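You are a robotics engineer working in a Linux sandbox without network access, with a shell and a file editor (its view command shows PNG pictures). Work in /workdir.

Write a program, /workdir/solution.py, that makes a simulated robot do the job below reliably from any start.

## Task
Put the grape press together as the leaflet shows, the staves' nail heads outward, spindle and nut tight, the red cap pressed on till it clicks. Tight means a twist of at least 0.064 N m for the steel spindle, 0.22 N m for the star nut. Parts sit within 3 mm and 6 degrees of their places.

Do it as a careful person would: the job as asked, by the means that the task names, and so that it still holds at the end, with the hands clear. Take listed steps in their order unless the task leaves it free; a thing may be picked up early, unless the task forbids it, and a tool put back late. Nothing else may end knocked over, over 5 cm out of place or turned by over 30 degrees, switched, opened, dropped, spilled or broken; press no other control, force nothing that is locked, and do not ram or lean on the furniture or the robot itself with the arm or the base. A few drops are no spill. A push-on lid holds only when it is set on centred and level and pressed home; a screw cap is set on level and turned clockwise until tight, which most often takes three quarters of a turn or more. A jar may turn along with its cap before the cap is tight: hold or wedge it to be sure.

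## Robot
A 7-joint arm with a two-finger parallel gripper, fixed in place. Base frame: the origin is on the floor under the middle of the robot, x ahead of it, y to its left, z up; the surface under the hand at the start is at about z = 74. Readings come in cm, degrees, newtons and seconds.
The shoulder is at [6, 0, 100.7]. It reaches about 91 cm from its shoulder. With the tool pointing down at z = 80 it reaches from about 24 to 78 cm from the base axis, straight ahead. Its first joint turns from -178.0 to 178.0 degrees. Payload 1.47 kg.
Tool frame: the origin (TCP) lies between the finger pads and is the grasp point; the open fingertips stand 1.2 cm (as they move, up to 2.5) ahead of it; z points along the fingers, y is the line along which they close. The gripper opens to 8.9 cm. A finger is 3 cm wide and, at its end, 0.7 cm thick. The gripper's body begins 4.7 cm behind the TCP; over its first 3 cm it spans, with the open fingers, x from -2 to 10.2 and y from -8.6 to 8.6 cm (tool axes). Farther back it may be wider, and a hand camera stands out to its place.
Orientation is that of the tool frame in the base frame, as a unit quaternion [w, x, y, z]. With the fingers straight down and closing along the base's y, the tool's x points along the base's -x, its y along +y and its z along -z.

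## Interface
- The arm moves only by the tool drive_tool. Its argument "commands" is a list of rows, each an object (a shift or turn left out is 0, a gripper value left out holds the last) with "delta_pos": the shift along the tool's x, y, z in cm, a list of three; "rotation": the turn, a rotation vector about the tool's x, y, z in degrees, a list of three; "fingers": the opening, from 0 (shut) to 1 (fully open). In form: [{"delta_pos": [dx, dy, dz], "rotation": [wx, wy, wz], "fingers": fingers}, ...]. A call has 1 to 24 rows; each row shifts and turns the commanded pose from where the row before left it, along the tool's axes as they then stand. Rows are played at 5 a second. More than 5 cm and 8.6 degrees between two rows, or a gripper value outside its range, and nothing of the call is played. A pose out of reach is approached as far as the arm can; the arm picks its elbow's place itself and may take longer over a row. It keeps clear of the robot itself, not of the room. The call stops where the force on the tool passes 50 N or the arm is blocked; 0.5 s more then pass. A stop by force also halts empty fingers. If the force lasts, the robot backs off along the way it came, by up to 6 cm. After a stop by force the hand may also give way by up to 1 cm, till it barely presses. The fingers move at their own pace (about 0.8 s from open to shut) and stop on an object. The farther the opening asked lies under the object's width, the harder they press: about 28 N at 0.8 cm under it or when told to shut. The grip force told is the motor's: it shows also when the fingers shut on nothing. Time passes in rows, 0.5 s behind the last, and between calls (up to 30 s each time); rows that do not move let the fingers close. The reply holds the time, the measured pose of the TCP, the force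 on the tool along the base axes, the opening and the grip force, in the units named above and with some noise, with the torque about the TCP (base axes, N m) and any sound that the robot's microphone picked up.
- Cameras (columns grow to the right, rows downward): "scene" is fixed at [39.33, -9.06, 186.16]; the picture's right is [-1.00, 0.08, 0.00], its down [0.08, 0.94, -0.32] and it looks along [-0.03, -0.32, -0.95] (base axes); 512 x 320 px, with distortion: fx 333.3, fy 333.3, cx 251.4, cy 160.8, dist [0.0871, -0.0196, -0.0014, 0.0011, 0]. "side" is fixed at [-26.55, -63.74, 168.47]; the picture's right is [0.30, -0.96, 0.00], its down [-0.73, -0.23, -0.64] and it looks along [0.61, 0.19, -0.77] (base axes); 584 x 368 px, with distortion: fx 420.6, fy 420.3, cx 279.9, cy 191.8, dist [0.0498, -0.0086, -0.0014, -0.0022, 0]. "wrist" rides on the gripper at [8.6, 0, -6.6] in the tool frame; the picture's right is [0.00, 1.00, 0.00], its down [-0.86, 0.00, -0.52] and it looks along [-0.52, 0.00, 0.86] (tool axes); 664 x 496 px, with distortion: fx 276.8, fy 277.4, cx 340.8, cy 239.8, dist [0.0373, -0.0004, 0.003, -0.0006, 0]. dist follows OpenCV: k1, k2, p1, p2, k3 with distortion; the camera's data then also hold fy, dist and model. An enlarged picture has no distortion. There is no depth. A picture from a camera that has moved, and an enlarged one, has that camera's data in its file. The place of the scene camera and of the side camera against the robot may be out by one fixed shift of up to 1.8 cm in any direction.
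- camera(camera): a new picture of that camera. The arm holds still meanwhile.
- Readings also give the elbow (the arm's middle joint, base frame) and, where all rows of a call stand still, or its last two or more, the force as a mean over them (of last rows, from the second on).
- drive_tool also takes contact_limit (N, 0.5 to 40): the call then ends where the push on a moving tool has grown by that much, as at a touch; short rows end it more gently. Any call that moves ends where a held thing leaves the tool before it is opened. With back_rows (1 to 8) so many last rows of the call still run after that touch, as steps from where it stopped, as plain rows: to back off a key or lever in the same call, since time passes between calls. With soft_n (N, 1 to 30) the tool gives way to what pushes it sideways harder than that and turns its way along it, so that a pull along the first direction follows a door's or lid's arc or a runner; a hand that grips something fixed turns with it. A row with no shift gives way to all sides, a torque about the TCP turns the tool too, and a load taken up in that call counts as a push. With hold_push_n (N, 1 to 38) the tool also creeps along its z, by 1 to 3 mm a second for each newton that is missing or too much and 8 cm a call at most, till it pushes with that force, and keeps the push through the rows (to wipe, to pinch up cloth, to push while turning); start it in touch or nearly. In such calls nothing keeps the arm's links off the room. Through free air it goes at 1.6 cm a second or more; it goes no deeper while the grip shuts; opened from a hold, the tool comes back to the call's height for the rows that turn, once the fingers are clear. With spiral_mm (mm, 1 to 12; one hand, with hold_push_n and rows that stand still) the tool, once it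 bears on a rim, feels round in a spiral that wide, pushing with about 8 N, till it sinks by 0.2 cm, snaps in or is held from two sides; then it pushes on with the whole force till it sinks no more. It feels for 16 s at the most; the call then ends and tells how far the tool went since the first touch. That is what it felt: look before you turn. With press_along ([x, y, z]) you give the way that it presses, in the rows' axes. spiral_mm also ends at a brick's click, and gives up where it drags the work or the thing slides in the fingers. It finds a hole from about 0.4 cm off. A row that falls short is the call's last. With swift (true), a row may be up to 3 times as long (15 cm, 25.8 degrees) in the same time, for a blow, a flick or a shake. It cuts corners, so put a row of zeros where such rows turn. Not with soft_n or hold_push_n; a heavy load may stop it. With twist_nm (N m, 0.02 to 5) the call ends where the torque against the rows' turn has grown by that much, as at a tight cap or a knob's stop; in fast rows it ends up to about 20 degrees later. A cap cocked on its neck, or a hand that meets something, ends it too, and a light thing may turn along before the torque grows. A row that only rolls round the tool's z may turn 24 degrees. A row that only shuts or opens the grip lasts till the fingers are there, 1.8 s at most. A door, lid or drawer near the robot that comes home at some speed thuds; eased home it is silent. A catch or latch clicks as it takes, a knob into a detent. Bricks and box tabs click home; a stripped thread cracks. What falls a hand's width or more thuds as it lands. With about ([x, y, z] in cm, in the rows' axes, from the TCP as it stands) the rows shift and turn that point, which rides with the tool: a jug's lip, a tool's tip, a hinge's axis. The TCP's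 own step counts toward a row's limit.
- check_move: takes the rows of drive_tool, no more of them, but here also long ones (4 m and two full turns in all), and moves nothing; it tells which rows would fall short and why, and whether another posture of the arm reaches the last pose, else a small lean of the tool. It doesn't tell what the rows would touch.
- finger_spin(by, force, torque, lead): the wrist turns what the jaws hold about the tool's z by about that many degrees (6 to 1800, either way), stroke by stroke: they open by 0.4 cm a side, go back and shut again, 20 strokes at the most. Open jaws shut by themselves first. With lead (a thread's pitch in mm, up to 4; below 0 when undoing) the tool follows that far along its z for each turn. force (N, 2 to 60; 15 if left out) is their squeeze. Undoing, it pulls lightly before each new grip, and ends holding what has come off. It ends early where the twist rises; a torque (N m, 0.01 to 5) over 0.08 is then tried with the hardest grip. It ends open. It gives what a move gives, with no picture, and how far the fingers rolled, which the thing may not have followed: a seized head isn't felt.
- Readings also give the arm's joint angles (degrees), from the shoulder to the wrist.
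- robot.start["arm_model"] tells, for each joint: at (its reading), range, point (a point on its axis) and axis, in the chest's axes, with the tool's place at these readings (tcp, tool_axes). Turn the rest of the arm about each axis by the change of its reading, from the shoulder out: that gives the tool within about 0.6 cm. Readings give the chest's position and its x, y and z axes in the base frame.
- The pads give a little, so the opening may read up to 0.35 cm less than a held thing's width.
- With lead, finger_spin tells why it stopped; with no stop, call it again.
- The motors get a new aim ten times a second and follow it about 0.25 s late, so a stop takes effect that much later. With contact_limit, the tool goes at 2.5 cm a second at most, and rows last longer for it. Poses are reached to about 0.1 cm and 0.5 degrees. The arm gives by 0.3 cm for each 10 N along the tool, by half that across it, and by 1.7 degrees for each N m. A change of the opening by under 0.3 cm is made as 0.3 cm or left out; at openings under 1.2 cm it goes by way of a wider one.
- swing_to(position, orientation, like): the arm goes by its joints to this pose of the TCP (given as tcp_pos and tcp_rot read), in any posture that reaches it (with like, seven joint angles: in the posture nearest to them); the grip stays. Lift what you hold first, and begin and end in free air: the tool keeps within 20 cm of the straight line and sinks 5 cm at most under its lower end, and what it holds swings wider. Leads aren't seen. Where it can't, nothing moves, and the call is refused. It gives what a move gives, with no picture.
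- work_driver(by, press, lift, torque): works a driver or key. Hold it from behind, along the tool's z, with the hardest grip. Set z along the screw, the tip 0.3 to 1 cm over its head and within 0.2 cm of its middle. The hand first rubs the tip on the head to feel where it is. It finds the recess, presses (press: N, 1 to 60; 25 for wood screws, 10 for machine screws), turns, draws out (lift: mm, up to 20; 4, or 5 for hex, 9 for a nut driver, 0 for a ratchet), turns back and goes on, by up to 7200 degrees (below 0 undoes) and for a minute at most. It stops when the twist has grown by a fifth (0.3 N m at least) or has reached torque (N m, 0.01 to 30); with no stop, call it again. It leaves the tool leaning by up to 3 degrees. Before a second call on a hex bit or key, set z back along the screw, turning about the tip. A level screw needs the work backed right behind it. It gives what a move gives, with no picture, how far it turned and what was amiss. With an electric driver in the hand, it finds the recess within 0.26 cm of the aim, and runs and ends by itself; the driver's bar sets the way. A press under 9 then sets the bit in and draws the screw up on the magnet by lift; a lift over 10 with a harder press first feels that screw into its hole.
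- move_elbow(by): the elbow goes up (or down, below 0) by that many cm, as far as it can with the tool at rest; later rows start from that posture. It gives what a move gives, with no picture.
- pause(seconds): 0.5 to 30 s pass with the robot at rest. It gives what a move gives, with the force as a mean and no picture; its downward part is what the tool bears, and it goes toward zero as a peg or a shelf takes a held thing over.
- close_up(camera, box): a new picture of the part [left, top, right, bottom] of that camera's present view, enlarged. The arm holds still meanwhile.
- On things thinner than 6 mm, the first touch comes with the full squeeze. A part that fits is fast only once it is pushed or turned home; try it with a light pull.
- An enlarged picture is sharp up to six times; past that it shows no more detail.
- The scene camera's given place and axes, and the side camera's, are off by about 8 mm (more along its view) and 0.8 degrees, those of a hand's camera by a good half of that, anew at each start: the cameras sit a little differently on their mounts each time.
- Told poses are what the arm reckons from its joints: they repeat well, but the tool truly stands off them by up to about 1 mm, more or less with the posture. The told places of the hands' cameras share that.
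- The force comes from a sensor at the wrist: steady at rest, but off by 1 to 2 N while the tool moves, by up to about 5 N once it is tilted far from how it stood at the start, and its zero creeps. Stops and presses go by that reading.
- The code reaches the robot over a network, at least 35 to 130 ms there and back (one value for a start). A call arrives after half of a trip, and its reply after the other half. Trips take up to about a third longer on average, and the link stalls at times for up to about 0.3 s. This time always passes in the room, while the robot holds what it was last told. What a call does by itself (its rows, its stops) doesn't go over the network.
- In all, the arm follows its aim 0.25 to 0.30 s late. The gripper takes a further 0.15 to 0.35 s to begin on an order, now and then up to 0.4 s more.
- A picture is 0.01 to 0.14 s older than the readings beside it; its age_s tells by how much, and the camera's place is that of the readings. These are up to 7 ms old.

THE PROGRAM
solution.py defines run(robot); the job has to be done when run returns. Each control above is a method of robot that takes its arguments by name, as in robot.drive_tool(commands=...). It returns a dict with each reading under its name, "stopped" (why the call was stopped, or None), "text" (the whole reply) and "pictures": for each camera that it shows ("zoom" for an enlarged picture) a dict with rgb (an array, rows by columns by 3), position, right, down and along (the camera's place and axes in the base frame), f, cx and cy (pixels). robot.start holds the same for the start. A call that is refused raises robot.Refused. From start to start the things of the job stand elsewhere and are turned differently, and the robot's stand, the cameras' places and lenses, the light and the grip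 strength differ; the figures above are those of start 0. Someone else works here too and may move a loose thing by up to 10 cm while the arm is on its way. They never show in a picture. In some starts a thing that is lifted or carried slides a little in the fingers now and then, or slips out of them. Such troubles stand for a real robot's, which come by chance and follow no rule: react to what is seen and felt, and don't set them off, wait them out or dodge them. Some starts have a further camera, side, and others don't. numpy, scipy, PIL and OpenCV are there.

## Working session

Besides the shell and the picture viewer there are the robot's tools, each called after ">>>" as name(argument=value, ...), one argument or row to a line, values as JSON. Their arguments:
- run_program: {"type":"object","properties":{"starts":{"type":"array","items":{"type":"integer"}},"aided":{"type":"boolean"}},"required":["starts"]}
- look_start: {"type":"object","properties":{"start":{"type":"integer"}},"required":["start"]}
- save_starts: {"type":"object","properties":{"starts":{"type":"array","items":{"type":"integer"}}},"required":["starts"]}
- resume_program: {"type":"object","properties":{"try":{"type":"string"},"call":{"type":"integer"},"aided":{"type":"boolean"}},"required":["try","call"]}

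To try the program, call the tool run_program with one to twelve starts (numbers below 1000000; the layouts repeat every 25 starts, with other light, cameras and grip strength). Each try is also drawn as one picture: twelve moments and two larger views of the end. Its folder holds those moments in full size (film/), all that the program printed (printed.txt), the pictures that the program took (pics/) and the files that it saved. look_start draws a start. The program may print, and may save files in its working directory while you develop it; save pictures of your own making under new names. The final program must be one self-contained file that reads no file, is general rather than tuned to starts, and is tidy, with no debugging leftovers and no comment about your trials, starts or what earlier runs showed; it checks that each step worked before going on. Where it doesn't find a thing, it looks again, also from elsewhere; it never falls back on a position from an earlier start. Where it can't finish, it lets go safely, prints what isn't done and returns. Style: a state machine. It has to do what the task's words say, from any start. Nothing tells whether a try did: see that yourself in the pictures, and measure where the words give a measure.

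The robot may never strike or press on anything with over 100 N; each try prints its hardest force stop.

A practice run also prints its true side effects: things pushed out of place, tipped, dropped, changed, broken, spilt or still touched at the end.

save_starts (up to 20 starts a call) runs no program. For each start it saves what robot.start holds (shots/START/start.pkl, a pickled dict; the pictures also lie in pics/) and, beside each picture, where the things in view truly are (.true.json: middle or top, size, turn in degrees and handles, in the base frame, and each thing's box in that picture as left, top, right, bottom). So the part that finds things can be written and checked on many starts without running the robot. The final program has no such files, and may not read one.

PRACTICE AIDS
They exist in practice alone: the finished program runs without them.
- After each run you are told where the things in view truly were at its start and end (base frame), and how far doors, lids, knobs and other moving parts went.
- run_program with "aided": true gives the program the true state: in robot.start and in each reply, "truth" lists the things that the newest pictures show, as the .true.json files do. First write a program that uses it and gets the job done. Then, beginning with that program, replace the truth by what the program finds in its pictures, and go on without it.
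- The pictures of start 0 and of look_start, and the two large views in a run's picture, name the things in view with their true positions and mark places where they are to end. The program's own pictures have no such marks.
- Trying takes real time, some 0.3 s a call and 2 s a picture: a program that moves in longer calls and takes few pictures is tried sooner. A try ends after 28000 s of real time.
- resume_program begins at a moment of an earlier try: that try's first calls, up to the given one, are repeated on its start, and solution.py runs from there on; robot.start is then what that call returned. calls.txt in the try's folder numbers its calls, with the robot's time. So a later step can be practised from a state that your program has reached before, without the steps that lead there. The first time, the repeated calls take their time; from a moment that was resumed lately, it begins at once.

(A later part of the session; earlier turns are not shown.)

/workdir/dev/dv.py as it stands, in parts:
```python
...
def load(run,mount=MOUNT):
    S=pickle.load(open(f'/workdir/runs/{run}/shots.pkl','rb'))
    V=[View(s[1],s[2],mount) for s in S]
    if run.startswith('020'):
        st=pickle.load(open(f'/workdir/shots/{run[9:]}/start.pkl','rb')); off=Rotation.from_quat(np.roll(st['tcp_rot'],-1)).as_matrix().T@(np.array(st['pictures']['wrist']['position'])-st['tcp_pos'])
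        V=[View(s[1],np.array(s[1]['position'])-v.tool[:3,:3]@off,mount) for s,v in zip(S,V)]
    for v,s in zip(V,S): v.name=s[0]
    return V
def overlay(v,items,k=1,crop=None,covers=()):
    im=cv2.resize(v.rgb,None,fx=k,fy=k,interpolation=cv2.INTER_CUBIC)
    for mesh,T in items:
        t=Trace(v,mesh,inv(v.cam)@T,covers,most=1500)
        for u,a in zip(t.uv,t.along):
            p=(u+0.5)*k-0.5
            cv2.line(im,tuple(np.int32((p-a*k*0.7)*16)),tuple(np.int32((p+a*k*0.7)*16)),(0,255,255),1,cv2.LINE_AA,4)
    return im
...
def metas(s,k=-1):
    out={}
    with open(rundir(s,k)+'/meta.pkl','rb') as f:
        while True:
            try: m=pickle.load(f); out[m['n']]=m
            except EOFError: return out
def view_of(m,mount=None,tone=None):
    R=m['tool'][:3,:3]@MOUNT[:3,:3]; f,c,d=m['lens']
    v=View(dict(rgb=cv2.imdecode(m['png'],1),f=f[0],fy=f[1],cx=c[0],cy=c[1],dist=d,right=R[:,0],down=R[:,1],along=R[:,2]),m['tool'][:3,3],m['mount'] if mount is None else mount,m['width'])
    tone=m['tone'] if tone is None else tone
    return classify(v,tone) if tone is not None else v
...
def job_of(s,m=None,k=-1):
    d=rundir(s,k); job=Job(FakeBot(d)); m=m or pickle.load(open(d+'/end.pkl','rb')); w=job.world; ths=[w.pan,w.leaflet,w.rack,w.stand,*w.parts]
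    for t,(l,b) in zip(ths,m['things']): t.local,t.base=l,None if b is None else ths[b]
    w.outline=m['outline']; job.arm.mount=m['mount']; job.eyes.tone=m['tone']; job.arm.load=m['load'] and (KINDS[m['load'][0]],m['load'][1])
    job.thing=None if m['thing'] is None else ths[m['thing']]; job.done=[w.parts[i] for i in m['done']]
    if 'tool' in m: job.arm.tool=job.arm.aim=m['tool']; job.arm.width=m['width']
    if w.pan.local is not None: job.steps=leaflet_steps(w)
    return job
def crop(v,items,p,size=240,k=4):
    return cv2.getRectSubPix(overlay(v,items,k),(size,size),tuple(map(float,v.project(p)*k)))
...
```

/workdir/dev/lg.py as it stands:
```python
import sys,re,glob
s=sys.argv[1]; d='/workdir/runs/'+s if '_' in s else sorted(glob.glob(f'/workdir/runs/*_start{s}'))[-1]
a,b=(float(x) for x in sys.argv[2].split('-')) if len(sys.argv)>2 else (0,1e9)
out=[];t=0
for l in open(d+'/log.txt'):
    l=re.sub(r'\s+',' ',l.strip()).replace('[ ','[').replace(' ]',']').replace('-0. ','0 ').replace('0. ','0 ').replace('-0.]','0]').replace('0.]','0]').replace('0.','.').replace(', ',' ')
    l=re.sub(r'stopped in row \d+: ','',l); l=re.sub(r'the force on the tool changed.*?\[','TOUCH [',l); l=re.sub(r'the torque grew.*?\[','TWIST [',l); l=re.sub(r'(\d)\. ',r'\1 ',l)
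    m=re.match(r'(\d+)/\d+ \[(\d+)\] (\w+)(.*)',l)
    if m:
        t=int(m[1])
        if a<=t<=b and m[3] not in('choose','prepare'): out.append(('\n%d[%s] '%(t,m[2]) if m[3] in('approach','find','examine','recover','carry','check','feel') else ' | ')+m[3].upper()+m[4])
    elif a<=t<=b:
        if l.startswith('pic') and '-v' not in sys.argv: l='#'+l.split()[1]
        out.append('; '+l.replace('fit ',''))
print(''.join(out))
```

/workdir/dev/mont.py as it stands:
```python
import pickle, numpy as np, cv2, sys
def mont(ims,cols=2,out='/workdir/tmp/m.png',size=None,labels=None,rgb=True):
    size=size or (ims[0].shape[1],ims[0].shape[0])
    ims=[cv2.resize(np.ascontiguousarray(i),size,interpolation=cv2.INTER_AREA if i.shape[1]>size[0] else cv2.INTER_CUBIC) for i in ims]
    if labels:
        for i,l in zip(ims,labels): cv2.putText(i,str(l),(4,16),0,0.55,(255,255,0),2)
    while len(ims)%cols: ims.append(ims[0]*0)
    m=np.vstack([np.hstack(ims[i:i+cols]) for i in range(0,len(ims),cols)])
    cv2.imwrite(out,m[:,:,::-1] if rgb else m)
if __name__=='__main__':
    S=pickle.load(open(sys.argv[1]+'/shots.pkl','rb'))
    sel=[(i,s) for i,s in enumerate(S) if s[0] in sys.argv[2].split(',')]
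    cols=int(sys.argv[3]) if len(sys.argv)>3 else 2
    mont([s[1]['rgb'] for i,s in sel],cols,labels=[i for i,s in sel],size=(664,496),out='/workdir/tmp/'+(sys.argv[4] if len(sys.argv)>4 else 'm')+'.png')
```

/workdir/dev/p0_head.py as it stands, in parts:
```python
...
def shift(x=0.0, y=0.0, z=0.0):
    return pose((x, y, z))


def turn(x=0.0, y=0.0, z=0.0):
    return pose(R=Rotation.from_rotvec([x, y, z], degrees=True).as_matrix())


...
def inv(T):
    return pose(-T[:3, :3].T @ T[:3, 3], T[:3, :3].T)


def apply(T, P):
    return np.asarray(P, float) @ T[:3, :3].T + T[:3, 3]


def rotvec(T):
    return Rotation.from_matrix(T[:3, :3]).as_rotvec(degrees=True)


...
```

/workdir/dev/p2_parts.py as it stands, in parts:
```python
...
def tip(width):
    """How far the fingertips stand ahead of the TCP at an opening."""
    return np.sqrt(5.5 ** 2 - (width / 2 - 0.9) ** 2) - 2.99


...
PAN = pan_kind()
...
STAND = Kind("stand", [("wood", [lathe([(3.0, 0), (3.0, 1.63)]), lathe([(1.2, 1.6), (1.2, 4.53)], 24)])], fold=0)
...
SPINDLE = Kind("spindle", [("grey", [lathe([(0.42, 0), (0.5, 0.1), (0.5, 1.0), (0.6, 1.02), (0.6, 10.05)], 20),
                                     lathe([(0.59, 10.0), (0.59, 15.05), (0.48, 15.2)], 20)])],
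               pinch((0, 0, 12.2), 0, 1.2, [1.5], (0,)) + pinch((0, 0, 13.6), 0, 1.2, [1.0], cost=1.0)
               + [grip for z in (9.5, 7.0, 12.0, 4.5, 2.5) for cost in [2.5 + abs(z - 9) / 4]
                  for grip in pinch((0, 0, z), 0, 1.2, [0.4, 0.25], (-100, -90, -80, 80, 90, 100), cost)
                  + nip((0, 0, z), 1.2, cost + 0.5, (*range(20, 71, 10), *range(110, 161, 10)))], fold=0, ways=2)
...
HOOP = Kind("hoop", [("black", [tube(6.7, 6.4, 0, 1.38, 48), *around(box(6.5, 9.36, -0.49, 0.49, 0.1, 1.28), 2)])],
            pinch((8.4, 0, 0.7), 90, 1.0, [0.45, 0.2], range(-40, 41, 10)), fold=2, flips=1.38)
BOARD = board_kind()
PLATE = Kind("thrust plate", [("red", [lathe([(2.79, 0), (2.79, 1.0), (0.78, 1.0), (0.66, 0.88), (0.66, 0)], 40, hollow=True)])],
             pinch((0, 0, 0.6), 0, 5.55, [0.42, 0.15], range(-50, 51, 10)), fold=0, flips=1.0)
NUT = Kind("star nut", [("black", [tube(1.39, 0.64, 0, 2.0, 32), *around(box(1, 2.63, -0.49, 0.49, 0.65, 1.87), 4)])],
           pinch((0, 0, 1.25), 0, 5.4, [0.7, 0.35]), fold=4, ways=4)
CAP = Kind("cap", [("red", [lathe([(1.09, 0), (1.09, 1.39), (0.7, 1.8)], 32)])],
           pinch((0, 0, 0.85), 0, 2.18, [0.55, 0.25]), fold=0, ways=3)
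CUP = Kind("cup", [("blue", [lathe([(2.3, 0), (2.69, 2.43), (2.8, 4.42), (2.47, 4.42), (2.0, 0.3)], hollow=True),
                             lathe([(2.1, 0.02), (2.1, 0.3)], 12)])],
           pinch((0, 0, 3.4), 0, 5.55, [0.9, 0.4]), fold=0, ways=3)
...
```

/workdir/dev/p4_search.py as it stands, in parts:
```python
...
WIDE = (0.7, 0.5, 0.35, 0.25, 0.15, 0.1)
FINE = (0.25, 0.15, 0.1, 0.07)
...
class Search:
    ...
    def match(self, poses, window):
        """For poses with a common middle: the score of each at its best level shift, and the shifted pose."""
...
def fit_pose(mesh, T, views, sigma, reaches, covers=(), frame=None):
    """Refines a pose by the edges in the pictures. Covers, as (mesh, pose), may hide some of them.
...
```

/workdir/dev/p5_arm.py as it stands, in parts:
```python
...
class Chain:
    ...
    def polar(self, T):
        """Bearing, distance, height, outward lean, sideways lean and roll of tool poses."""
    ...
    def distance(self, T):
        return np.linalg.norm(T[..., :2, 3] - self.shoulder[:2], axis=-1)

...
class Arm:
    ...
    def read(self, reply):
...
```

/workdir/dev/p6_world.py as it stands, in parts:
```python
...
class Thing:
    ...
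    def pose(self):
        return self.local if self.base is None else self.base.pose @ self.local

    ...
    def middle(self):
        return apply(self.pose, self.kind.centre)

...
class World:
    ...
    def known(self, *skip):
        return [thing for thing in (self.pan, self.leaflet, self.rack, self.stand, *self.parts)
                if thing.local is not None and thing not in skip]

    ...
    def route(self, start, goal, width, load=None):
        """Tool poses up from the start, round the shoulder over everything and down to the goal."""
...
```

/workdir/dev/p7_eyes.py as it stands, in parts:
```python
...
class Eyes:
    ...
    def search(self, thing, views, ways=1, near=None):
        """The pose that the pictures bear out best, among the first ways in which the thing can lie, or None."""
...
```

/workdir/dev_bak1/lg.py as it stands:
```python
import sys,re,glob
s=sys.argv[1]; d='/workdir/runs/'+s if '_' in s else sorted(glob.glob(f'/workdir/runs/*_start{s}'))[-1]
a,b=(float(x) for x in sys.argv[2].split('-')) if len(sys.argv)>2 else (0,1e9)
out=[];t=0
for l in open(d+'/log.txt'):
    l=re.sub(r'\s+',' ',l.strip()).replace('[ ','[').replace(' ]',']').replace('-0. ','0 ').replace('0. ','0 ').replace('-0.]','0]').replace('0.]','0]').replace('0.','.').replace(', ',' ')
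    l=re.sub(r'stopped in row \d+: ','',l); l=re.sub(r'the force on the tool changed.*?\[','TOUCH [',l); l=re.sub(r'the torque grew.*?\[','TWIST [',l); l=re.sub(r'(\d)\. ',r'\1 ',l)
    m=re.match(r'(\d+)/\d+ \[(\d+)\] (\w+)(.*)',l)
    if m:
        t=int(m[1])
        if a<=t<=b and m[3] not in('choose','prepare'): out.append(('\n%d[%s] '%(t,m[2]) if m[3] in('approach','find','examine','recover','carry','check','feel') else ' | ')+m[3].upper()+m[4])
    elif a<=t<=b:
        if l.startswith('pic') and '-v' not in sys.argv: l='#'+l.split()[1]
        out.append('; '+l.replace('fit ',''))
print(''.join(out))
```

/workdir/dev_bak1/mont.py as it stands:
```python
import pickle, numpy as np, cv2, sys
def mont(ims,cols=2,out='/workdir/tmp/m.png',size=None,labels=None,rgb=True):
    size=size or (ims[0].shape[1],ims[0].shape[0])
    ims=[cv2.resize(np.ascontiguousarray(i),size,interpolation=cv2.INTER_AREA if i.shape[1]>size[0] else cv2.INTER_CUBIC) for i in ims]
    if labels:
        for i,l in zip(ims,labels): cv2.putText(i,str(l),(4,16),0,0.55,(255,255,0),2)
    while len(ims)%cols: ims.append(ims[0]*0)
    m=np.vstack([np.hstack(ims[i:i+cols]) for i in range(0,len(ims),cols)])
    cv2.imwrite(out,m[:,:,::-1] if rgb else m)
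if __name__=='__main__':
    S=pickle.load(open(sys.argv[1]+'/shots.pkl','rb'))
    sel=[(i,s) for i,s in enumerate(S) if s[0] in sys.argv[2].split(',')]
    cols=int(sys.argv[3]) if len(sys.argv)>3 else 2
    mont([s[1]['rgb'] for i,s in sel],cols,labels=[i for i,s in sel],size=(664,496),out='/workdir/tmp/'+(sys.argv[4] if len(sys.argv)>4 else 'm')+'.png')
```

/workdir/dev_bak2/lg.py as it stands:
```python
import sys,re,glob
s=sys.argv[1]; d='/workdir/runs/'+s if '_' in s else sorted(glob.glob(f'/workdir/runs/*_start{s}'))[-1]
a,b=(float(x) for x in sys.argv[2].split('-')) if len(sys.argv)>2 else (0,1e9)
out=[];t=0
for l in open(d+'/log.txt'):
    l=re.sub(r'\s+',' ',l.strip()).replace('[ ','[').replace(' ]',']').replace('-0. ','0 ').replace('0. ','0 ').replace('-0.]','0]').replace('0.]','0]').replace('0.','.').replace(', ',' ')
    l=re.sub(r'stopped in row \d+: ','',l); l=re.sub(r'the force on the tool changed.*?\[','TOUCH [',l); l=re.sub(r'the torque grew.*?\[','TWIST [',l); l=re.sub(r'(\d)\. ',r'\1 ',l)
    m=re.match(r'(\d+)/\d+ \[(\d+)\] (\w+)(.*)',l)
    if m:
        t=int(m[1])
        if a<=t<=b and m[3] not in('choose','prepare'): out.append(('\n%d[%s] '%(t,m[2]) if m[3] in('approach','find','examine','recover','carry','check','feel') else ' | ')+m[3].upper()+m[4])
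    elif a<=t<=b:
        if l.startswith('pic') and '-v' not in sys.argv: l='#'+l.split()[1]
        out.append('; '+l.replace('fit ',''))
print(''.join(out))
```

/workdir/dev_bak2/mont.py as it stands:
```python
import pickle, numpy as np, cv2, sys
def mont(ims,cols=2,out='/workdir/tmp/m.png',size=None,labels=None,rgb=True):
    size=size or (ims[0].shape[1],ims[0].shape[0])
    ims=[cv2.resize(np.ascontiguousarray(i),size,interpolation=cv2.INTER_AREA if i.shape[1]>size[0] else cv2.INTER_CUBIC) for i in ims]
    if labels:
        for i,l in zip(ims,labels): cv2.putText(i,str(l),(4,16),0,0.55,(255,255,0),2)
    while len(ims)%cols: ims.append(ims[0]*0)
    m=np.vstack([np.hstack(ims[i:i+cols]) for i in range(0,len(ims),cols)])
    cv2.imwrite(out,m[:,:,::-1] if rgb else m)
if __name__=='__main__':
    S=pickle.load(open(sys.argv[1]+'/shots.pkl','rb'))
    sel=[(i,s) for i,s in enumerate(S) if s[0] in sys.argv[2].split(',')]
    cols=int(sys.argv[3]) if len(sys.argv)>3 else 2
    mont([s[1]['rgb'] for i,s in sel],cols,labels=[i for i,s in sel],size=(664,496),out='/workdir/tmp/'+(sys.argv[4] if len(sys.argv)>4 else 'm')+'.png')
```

```bash
cd /workdir/dev; python lg.py 025_start29 125-200 | cut -c1-330 | grep -v FEEL; python lg.py 025_start29 634-800 | cut -c1-250 | grep -v "FEEL"; python - <<'E'
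from dv import *
ims=[]
for run in ('025_start29','025_start28','025_start32'):
    M=metas(run); ns=[n for n in M if M[n]['state']=='carry' and M[n]['load'] and M[n]['load'][0]=='spindle' and n+1 in M and M[n+1]['state']=='carry']
    for n in (ns[0],ns[-1]):
        job=job_of(run,M[n+1]); v=view_of(M[n]); print(run,n,job.arm.chain.polar(v.tool).round())
        items=[(STAND.mesh,job.world.stand.pose),(SPINDLE.mesh,v.tool@job.arm.load[1])]
        ims.append(crop(v,items,apply(v.tool@job.arm.load[1],(0,0,2)),520,2))
mont(ims,3)
E
```

```text
 | GRASP
149[0] CARRY w 1.21 F [-.1 -.2 -1.4]; #16; spindle r.25 s.84 [-.05 .01 .01] [0 .5 -.1]; stand+ r.25 s.90 [.05 .16 0] [0 0 -.1] | LOWER; stop TOUCH [41.71 -29.28 87.94] F [-.3 -.3 .1] M [.01 .01 .0] w 1.21 | LOWER [.02 0]; stop TOUCH [41.73 -29.33 87.94] F [-.6 -.1 .3] M [-.01 .05 -.01] w 1.21
160[0] CARRY w 1.21 F [.2 .1 -1.6]; #17; spindle r.25 s.86 [-.04 .02 .01] [-.3 -.4 .1]; stand+ r.25 s.92 [.01 .05 0] [0 0 -.1] | LOWER; stop TOUCH [41.72 -29.22 87.94] F [-.4 -.5 .1] M [.02 .0 .0] w 1.21 | LOWER [.04 .03]; stop TOUCH [41.72 -29.2 87.93] F [-.5 -.2 .2] M [-.01 .02 -.02] w 1.21
169[0] CARRY w 1.21 F [-.2 .1 -1.4]; #18; spindle r.25 s.85 [0 .01 .01] [-.3 -.2 .2]; stand+ r.25 s.88 [-.01 .02 -.01] [0 0 0] | LOWER [-.11 .09]; stop TOUCH [41.61 -29.17 87.91] F [-.4 -.3 .1] M [-.02 .03 -.02] w 1.21 | LOWER [-.06 .06]; stop TOUCH [41.54 -29.16 87.92] F [-.3 -.5 .1] M [.01 .03 .02] w 1.21
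178[0] CARRY w 1.21 F [-.1 .1 -1.2]; #19; spindle r.25 s.86 [.01 -.01 0] [.1 .6 -.1]; stand+ r.25 s.91 [.01 .04 -.01] [0 0 0] | LOWER [.11 -.09]; stop TOUCH [41.78 -29.3 87.88] F [-.1 -.4 .3] M [.01 .05 .02] w 1.21 | LOWER [.12 -.1]; stop TOUCH [41.78 -29.31 87.87] F [.0 -.5 .3] M [.03 .02 .02] w 1.21
188[0] CARRY w 1.21 F [.2 -.1 -1.6]; #20; spindle r.25 s.82 [-.01 .01 -.01] [-.3 .6 .2]; stand+ r.25 s.87 [-.01 .03 0] [0 0 0] | LOWER [-.09 -.11]; stop TOUCH [41.62 -29.32 87.83] F [.0 -.3 .4] M [-.01 .02 .01] w 1.21 | LOWER [-.01 -.13]; stop TOUCH [41.6 -29.35 87.8] F [-.8 -.4 .4] M [.07 .04 .03] w 1.21
197[0] CARRY w 1.21 F [.3 -.2 -1.5]; #21; spindle r.25 s.84 [-.04 .01 -.02] [-.4 .2 .3]; stand+ r.25 s.89 [.03 -.02 0] [0 0 0] | LOWER [.09 .11]; stop TOUCH [41.76 -29.17 89.] F [.0 -.5 .1] M [.03 -.01 .01] w 1.21

634[0] RECOVER
635[0] CARRY w 1.21 F [-.4 .2 -1.3]; #63; spindle r.25 s.81 [-.04 -.02 .01] [.4 .3 -.1] | LOWER | RELEASE [.08 -.03 -.27] F [-.4 -.1 -1.5]
648[0] CHECK
649[0] EXAMINE; #64; #65; #66; out spindle 1.06 [50 -11.1 75.9] [.88 .48 -.01] .96 [5.7 -15.2 75.9] [.97 -.24 .06]
661[0] APPROACH spindle w1.2 o2.8 take [-11 44 78 18 -46 69.] leave [-39 46 85 1 40 92.] -> stand; #67; spindle r.25 s.48 [-.02 .05 0] [.2 0 .2]; colour .54 | GRASP
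696[0] CARRY w 1.21 F [-.6 -.2 -1.2]; #68; spindle r.25 s.78 [-.15 .02 0] [0 .4 -.3]; stand+ r.25 s.93 [-.01 .05 0] [0 0 0] | LOWER; stop TOUCH [41.56 -28.64 87.88] F [-.4 -.1 .6] M [-.01 .0 -.02] w 1.21 | LOWER [.04 -.02]; stop TOUCH [41.52 -28.59 8
709[0] CARRY w 1.21 F [-.3 .2 -1.2]; #69; spindle r.25 s.84 [-.07 .03 -.01] [-.6 -.2 .3]; stand+ r.25 s.88 [0 .02 0] [0 0 0] | LOWER; stop TOUCH [41.52 -28.58 87.84] F [-.7 -.2 .1] M [-.01 .02 -.02] w 1.21 | LOWER [.04 .04]; stop TOUCH [41.47 -28.63 
719[0] CARRY w 1.21 F [-.2 -.2 -1.4]; #70; spindle r.25 s.42 [-.03 .02 0] [-.2 .5 0]; spindle r.70 s.82 [-.06 .05 .01] [-1.4 -.3 .8]; spindle r.70 s.78 [-.22 .05 -.03] [-1.4 -2.1 .7]; spindle r.70 s.69 [.01 .07 -.08] [-1.6 -.4 .5]; spindle r.70 s.53 
731[0] CHECK
733[0] EXAMINE; #71; #72; #73; out spindle 1.37 [43.1 -26.8 82.5] [0 0 -1.] 1.17 [43.1 -26.8 82.5] [.01 0 1.]
746[0] APPROACH spindle w1.2 o2.8 take [-36 46 88 0 0 -6.] leave [12 53 94 0 0 -84.] -> pan; #74; spindle r.25 s.89 [.03 .02 0] [.1 -.2 0]; colour .52 | GRASP
773[0] CARRY w 1.17 F [-.3 -.4 -1.4]; #75; spindle r.25 s.73 [-.03 0 .04] [0 -1.1 0]; pan+ r.25 s.76 [.07 .03 -.01] [0 0 -.1] | LOWER; stop TOUCH [57.95 11.27 94.16] F [-.7 .3 .1] M [.02 -.04 .01] w 1.17 | START_THREAD [-.06 .06 .03] F [-.7 .3 .1]; s
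025_start29 16 [-39.  46.  91.   0.  40.  91.]
025_start29 69 [-39.  46.  91.   1.  40.  92.]
025_start28 34 [ 18.  49.  88. -36. -47. -53.]
025_start28 51 [ 18.  49.  88. -36. -48. -51.]
025_start32 21 [-37.  52.  91.  -2. -40. -87.]
025_start32 34 [ -3.  55.  96.  -5.  48. -96.]
```

View /workdir/tmp/m.png

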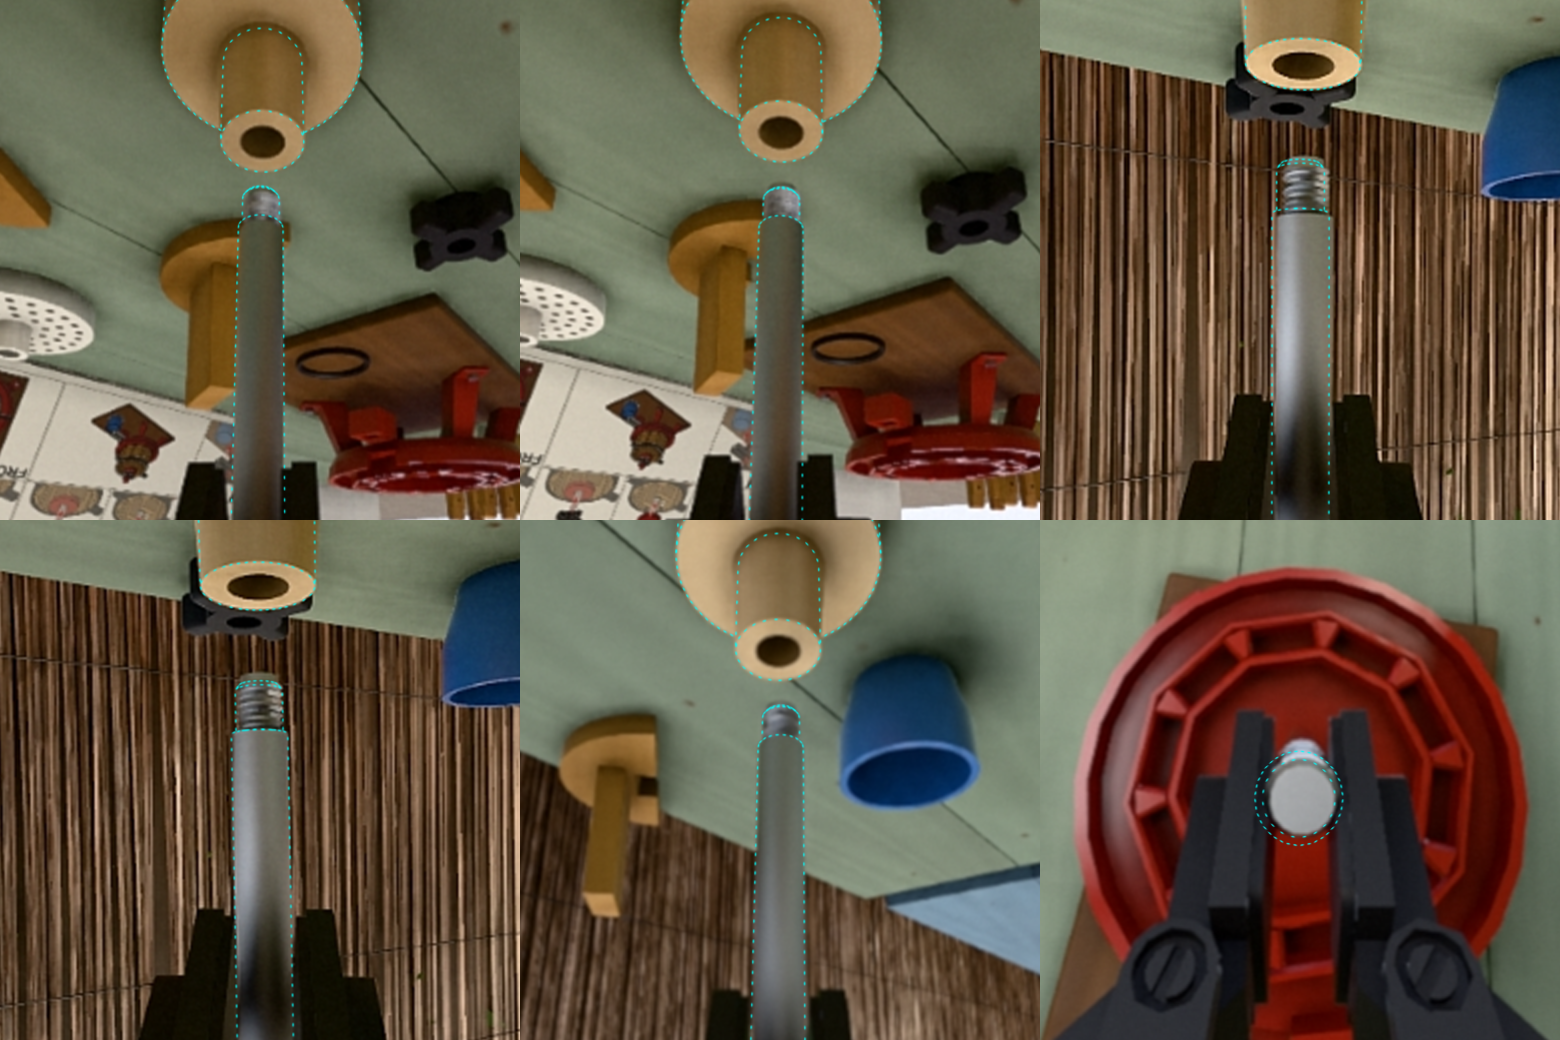

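```bash
cd /workdir/dev; python lg.py 025_start32 190-300 | sed 's/\(spindle r.70 s[^;]*; \)\{3\}/.../g' | cut -c1-480; echo; python lg.py 025_start25 95-125 | cut -c1-300;  python lg.py 025_start36 95-128 | cut -c1-300; python lg.py 025_start25 1060-1200 | cut -c1-1200
```

```text
 | GRASP
211[0] CARRY w 1.2 F [1.1 .4 -2.4]; #21; spindle r.25 s.91 [-.01 .03 0] [-.4 -.2 0]; stand+ r.25 s.78 [-.01 .06 0] [0 0 0] | LOWER; stop TOUCH [47.43 -31.7 87.91] F [.3 -.7 -.9] M [.08 .01 -.07] w 1.2 | LOWER [.02 -.04]; stop TOUCH [47.38 -31.71 87.91] F [.5 -.3 .0] M [.08 .02 -.06] w 1.2
221[0] FEEL [-.03 -.05 2.68] F [.5 -.3 0]
222[0] CARRY w 1.2 F [.1 -.7 -1.8]; #22; spindle r.25 s.73 [-.02 -.04 -.02] [.5 -.6 -.1]; stand+ r.25 s.78 [-.11 0 0] [0 0 0] | LOWER; stop TOUCH [47.33 -31.72 85.22] F [.1 -.2 -.3] M [.01 .03 -.04] w 1.2 | RELEASE [.04 -.03 -.01] F [.1 -.2 -.3]
232[0] CHECK
234[0] EXAMINE; #23; #24; #25; out spindle 1.28 [45.7 -33.5 82.5] [0 0 -1.] 1.06 [45.7 -33.5 82.4] [0 0 1.]
247[0] APPROACH spindle w1.2 o2.8 take [-40 52 88 0 0 -8.] leave [-2 55 94 0 0 -95.] -> pan; #26; spindle r.25 s.87 [.04 -.01 0] [0 0 0]; colour .54 | GRASP
278[0] CARRY w 1.15 F [-.1 -.5 -2.4]; #27; spindle r.25 s.25 [.03 0 0] [0 -.4 0]; ......spindle r.70 s.54 [-.17 -.01 -.03] [.2 -.5 0]; pan+ r.25 s.74 [.02 0 0] [0 0 -.2] | LOWER; stop TOUCH [6.87 -2.31 95.1] F [-.5 .5 -.4] M [.14 -.04 -.04] w 1.12
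290[0] FEEL [.05 .06 1.16] F [-.5 .5 -.4]
291[0] CARRY w 1.12 F [-.1 -.8 -2.3]; #28; spindle r.25 s.36 [-.05 -.01 -.02] [.3 -.7 .1]; ......spindle r.70 s.51 [.29 0 .1] [0 .6 0]; pan+ r.25 s.76 [-.03 .01 0] [0 0 .1] | LOWER; stop TOUCH [6.8 -2.3 95.09] F [-.2 -.3 -1.0] M [.18 -.01 -.03] w 1.12
296[0] FEEL [-.01 .06 1.16] F [-.2 -.3 -1.]
297[0] CARRY w 1.12 F [-.8 -.6 -2.1]; #29; spindle r.25 s.31 [.01 0 .01] [0 .6 0]; ......spindle r.70 s.55 [-.1 .02 .04] [-.4 -2.2 -.2]; pan+ r.25 s.77 [.03 -.01 0] [0 0 0] | LOWER [-.14 -.01]; stop TOUCH [6.74 -3.12 95.1] F [-.4 -1.1 -.5] M [.21 -.03 -.05] w 1.12


99[0] FIND; #12; #13; spindle r.70 s.59 [.1 -.08 0] [0 0 -.6]; spindle r.70 s.80 [.24 -.08 0] [0 0 -2.9]; spindle r.70 s.53 [.26 -.01 0] [0 0 -1.5]; spindle r.70 s.59 [.18 -.13 0] [0 0 .9]
111[0] EXAMINE; #14; #15; #16; out spindle 1.26 [23.1 -75.8 74.6] [-.87 .48 0] .88 [27.9 -73.7 75.3] [-.98 -.19 .06]; TROUBLE there is no way to grip the spindle
122[0] RECOVER

96[0] FIND; #12; #13; out spindle; #14; #15; #16; #17; #18; spindle r.70 s.59 [-.21 .07 0] [0 0 -.1]; spindle r.70 s.61 [-.26 .11 0] [0 0 0]; spindle r.70 s.32 [.2 .36 0] [0 0 0]; spindle r.70 s.37 [.09 .52 0] [0 0 0]
125[0] EXAMINE; TROUBLE a place is out of the camera's reach
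127[0] RECOVER
128[0] EXAMINE; TROUBLE a place is out of the camera's reach

1069[6] APPROACH star nut w5.4 o7.0 take [-68 60 77 0 0 -25.] leave [-39 63 95 0 0 -86.] -> pan; #114; star nut r.25 s.78 [.01 0 0] [-.2 -.1 .2] | GRASP
1091[6] CARRY w 5.41 F [.2 .8 -.7]; #115; star nut r.25 s.80 [-.01 -.01 .07] [0 -.3 -.2]; pan+ r.25 s.73 [.01 .03 0] [0 0 .1] | LOWER | RELEASE [-.04 -.05 -.24] F [.1 .5 -.5] | FASTEN | SCREW_NUT; TROUBLE the star nut does not come tight
```

```bash
cd /workdir/dev; python - <<'E'
from dv import *
ims=[]
for run,n in (('025_start32',26),('025_start32',27),('025_start32',29),('025_start25',15),('025_start36',17),('025_start36',12)):
    M=metas(run); job=job_of(run,M[n+1]); v=view_of(M[n]); th=job.world.parts[0]
    items=[(SPINDLE.mesh,th.pose)] if th.local is not None else []
    if items: print(th.middle, job.arm.chain.distance(th.pose))
    if M[n]['load']: items=[(SPINDLE.mesh,v.tool@M[n]['load'][1])]
    ims.append(overlay(v,items))
mont(ims,3,size=(600,448))
E
```

```text
[ 23.255 -76.068  74.594] 76.85632594487906
```

View /workdir/tmp/m.png

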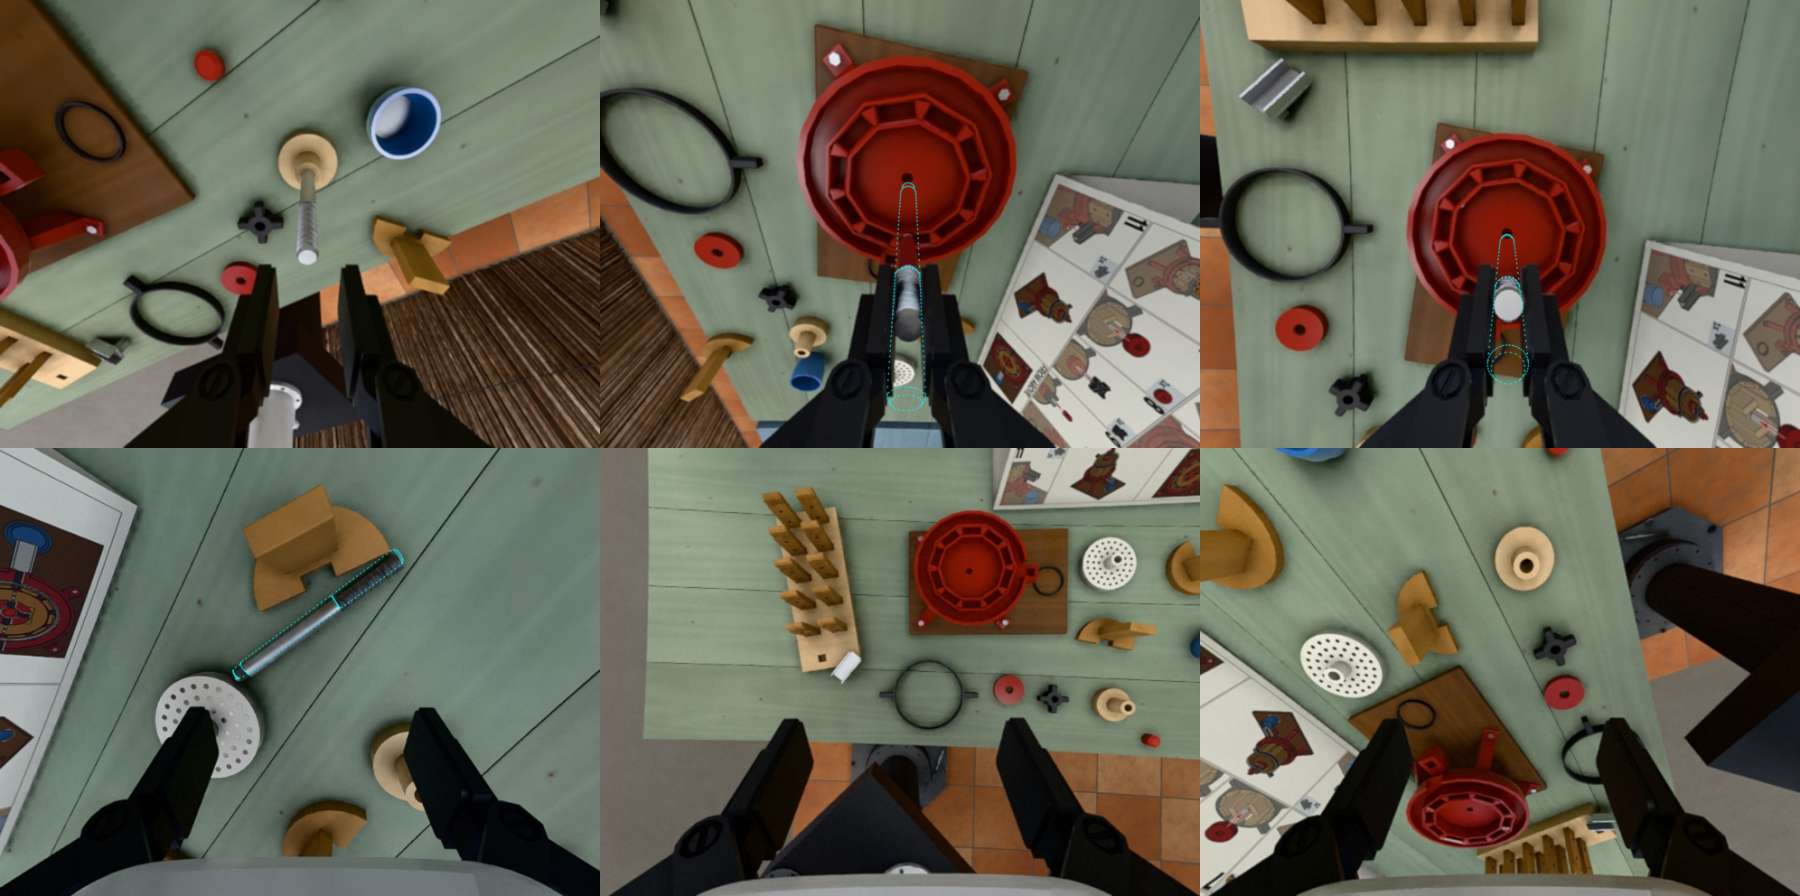

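```bash
cd /workdir/dev; ls ../runs/025_start32/film ../runs/025_start36/film; awk '$2>245 && $2<292' ../runs/025_start32/calls.txt | tr '\n' ';'; python - <<'E'
from dv import *
run='025_start32'; M=metas(run)
for n in (26,27):
    job=job_of(run,M[n]); print(n,M[n]['tool'][:3,3],job.world.stand.pose[:3,3],M[n]['width'])
v=view_of(M[27]); job=job_of(run,M[27]); w=job.world
local=M[27]['load'][1]
start=shift(z=2)@w.stand.pose@shift(z=0.8)@inv(local)
R=w.route(start,M[27]['tool'],1.2,job.arm.load)
for T in R[:16]: print(apply(T@local,(0,0,0)).round(1), end=' ')
print([(t.kind.name,t.middle.round(1)) for t in w.known() if t.kind in (NUT,PLATE,CAP,CUP,BOARD,HOOP,PAN)])
im=overlay(v,[(t.kind.mesh,t.pose) for t in w.known() if t.kind in (STAND,NUT,PLATE,CUP,BOARD,HOOP)],2)
cv2.imwrite('/workdir/tmp/m.png',im[300:,:900,::-1])
E
```

```text
../runs/025_start32/film:
00_0s.png
01_17s.png
02_38s.png
03_49s.png
04_92s.png
05_115s.png
06_162s.png
07_206s.png
08_246s.png
09_284s.png
10_331s.png
11_377s.png

../runs/025_start36/film:
00_0s.png
01_101s.png
02_159s.png
03_351s.png
04_667s.png
05_922s.png
06_1276s.png
07_1570s.png
08_2141s.png
09_2963s.png
10_3294s.png
11_3761s.png
118 245.9 s drive_tool;119 246.8 s drive_tool;120 246.9 s camera;121 265.6 s drive_tool;122 270.0 s drive_tool;123 270.9 s drive_tool;124 271.0 s camera;125 272.1 s drive_tool;126 275.1 s drive_tool;127 276.6 s drive_tool;128 278.1 s drive_tool;129 283.8 s drive_tool;130 286.1 s drive_tool;131 286.9 s drive_tool;132 287.1 s camera;133 288.6 s drive_tool;134 290.1 s drive_tool;135 291.2 s drive_tool;26 [ 45.77 -33.54  94.54] [ 45.735 -33.539  74.   ] 2.8
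27 [60.82 -1.77 96.3 ] [ 45.735 -33.539  74.   ] 1.15
[ 45.7 -33.5  79.7] [ 45.7 -33.5  79.7] [ 46.9 -32.3  80.7] [ 48.  -31.1  81.7] [ 49.1 -29.8  82.7] [ 50.2 -28.5  83.7] [ 51.2 -27.2  83.7] [ 52.1 -25.8  83.7] [ 53.  -24.4  83.7] [ 53.9 -22.9  83.7] [ 54.8 -21.4  83.7] [ 55.5 -19.9  83.8] [ 56.3 -18.4  83.8] [ 57.  -16.8  83.8] [ 57.6 -15.2  83.8] [ 58.2 -13.6  83.8] [('pan', array([60.4, -5. , 76.7])), ('pressing board', array([ 68.8, -31.7,  76.5])), ('pressing board', array([ 30.3, -38.4,  76.5])), ('hoop', array([35.1, -3.6, 74.7])), ('cup', array([ 45.2, -42.7,  76.1])), ('thrust plate', array([ 36.1, -16.6,  74.5])), ('star nut', array([ 42.5, -24.8,  75.1])), ('cap', array([ 57.4, -30.8,  74.8]))]
```

View /workdir/tmp/m.png

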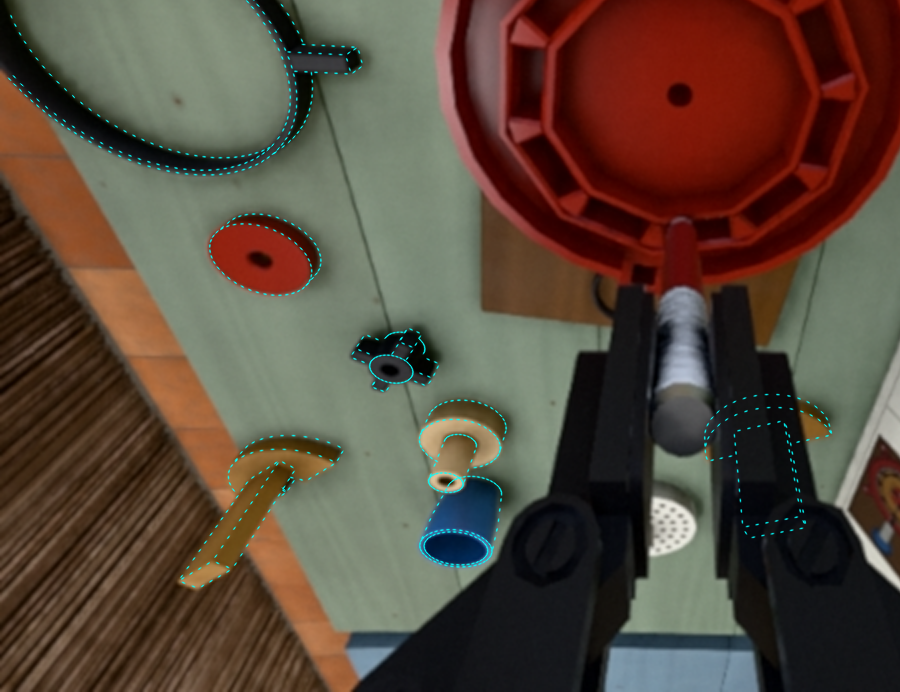

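```bash
cd /workdir/dev; python - <<'E'
from dv import *
import time
run='025_start32'; M=metas(run); ims=[]
for n in (27,28,29):
    view=view_of(M[n]); local=M[27]['load'][1]; kind=SPINDLE
    pads = view.tool @ shift(z=tip(1.2) - 0.6); down=np.array([0,0,1.]); R=[]; t0=time.time()
    for slide in (0,.5,1,1.5,2,2.5):
        for swing in (0,-8,8,-16,16,-25,25,-35,35):
            frame = pads @ turn(y=swing)
            U, s = fit_pose(kind.mesh, frame @ shift(z=slide) @ inv(pads) @ view.tool @ local, [view], (0.4, 0.03, 0.3, 1, 6, 1), WIDE + FINE[-1:], frame=frame)
            D=inv(pads)@U@inv(view.tool@local)@pads
            R.append((s,D[:3,3].round(2),rotvec(D).round(1),U))
    R.sort(key=lambda r:-r[0]); print(n,round(time.time()-t0),*[f'{r[0]:.2f} {r[1]} {r[2]}' for r in R[:5]],sep='\n  ')
    ims.append(crop(view,[(kind.mesh,R[0][3])],pads[:3,3],500,2))
mont(ims,3)
E
grep -h "fit .* r0.25" ../runs/02[234]_start*/log.txt | head -0; python - <<'E'
import glob,re
for f in sorted(glob.glob('/workdir/runs/02[2-5]_start*/log.txt')):
    L=open(f).read().split('\n'); out=[]
    for i,l in enumerate(L):
        if re.search(r'\] carry',l) and i>0 and 'grasp' in ' '.join(L[max(i-3,0):i]):
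            fits=[x for x in L[i+1:i+12] if 'fit' in x]
            if not fits: continue
            m=re.match(r'\s+fit (.*) r(\S+) s(\S+) \[(.*?)\] \[(.*?)\]',fits[0])
            d=[float(x) for x in m[4].split()]; r=[float(x) for x in m[5].split()]
            if float(m[3])<0.55 or max(map(abs,d))>0.25 or abs(r[1])>4: out.append(f'{l.split("/")[0]}:{m[1][-5:]} s{m[3]} {d[0]},{d[2]},{r[1]}')
    print(f.split('/')[3],' | '.join(out)[:300])
E
```

```text
27
  1
  0.80 [-0.66  0.01  1.39] [  0.2 -24.7   0. ]
  0.74 [-0.95  0.01  1.67] [  0.1 -24.1   0. ]
  0.71 [-0.33  0.01  0.34] [ -0.  -37.6  -0. ]
  0.68 [-0.02  0.    0.07] [ -0.3 -38.   -0.1]
  0.64 [-0.79 -0.    0.67] [  0.1 -37.    0. ]
28
  1
  0.71 [-0.94  0.01  1.2 ] [  0.  -40.7   0. ]
  0.60 [-1.27  0.01  1.52] [ -0.3 -39.6  -0.1]
  0.58 [-0.65  0.    0.95] [ -0.1 -41.2  -0. ]
  0.56 [-1.63  0.01  1.85] [ -0.2 -38.6  -0.1]
  0.45 [-0.65 -0.    1.94] [  0.2 -27.8   0.1]
29
  1
  0.61 [-0.95  0.01  1.2 ] [  0.  -41.1   0. ]
  0.58 [-1.31  0.01  1.53] [ -0.2 -39.9  -0.1]
  0.55 [-1.66  0.01  1.86] [ -0.2 -39.   -0.1]
  0.53 [-0.66  0.    0.92] [ -0.2 -41.7  -0.1]
  0.46 [-0.25  0.    0.46] [  0.  -39.9   0. ]
022_start1 
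022_start4 
022_start9 282:stave s0.47 -0.08,0.01,-1.0 | 413:stave s0.52 0.05,0.02,-0.0 | 472:stave s0.53 0.03,0.01,0.1 | 529:stave s0.53 -0.0,-0.0,-0.5 | 558:stave s0.48 0.04,-0.01,-0.3
023_start0 
023_start1 
023_start10 
023_start11 255: grid s0.66 0.16,-0.26,1.1
023_start2 
023_start3 
023_start5 915:cap s0.32 -0.05,-0.02,-0.3
023_start6 
023_start7 
023_start8 290:stave s0.51 -0.05,0.01,-0.5 | 328:stave s0.43 0.0,0.02,-0.0 | 388:stave s0.51 -0.02,0.01,-0.4 | 444:stave s0.50 -0.09,0.0,-0.5 | 474:stave s0.54 -0.08,-0.01,-0.3 | 509:stave s0.40 -0.03,0.0,0.1 | 536:stave s0.47 -0.05,0.0,-0.2 | 569:stave s0.49 0.0,-0.01,0.1 | 711:r nut s0.35 -0.05,-0.01,-0.5 | 
023_start9 536:stave s0.52 -0.01,0.01,-0.5 | 664:stave s0.53 0.0,0.01,-0.2 | 692:stave s0.41 0.02,0.01,-0.0 | 860:r nut s0.43 0.02,-0.01,-0.4 | 1045:cap s0.51 0.07,0.01,0.9 | 1128:spout s0.43 0.04,-0.01,-0.8
024_start11 820:cup s0.39 0.17,0.01,-0.9 | 923:cup s0.49 0.05,0.11,2.8 | 1181:cup s0.51 -0.05,0.01,-3.6
024_start2 103:spout s0.84 0.11,0.1,5.8
024_start3 101:spout s0.50 0.04,-0.04,-0.1
024_start6 800:cup s0.40 -0.05,-0.03,-0.1 | 896:cup s0.42 0.21,-0.01,1.0 | 1093:cup s0.43 -0.04,0.0,-2.6 | 1191:cup s0.41 -0.03,0.01,-0.3
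024_start7 108:spout s0.32 0.0,0.02,-0.0
024_start8 
025_start25 
025_start28 
025_start29 
025_start32 278:indle s0.25 0.03,0.0,-0.4
025_start34 
025_start36 1488:plate s0.21 0.0,-0.02,-0.0 | 3479:cup s0.49 -0.03,0.02,0.8
```

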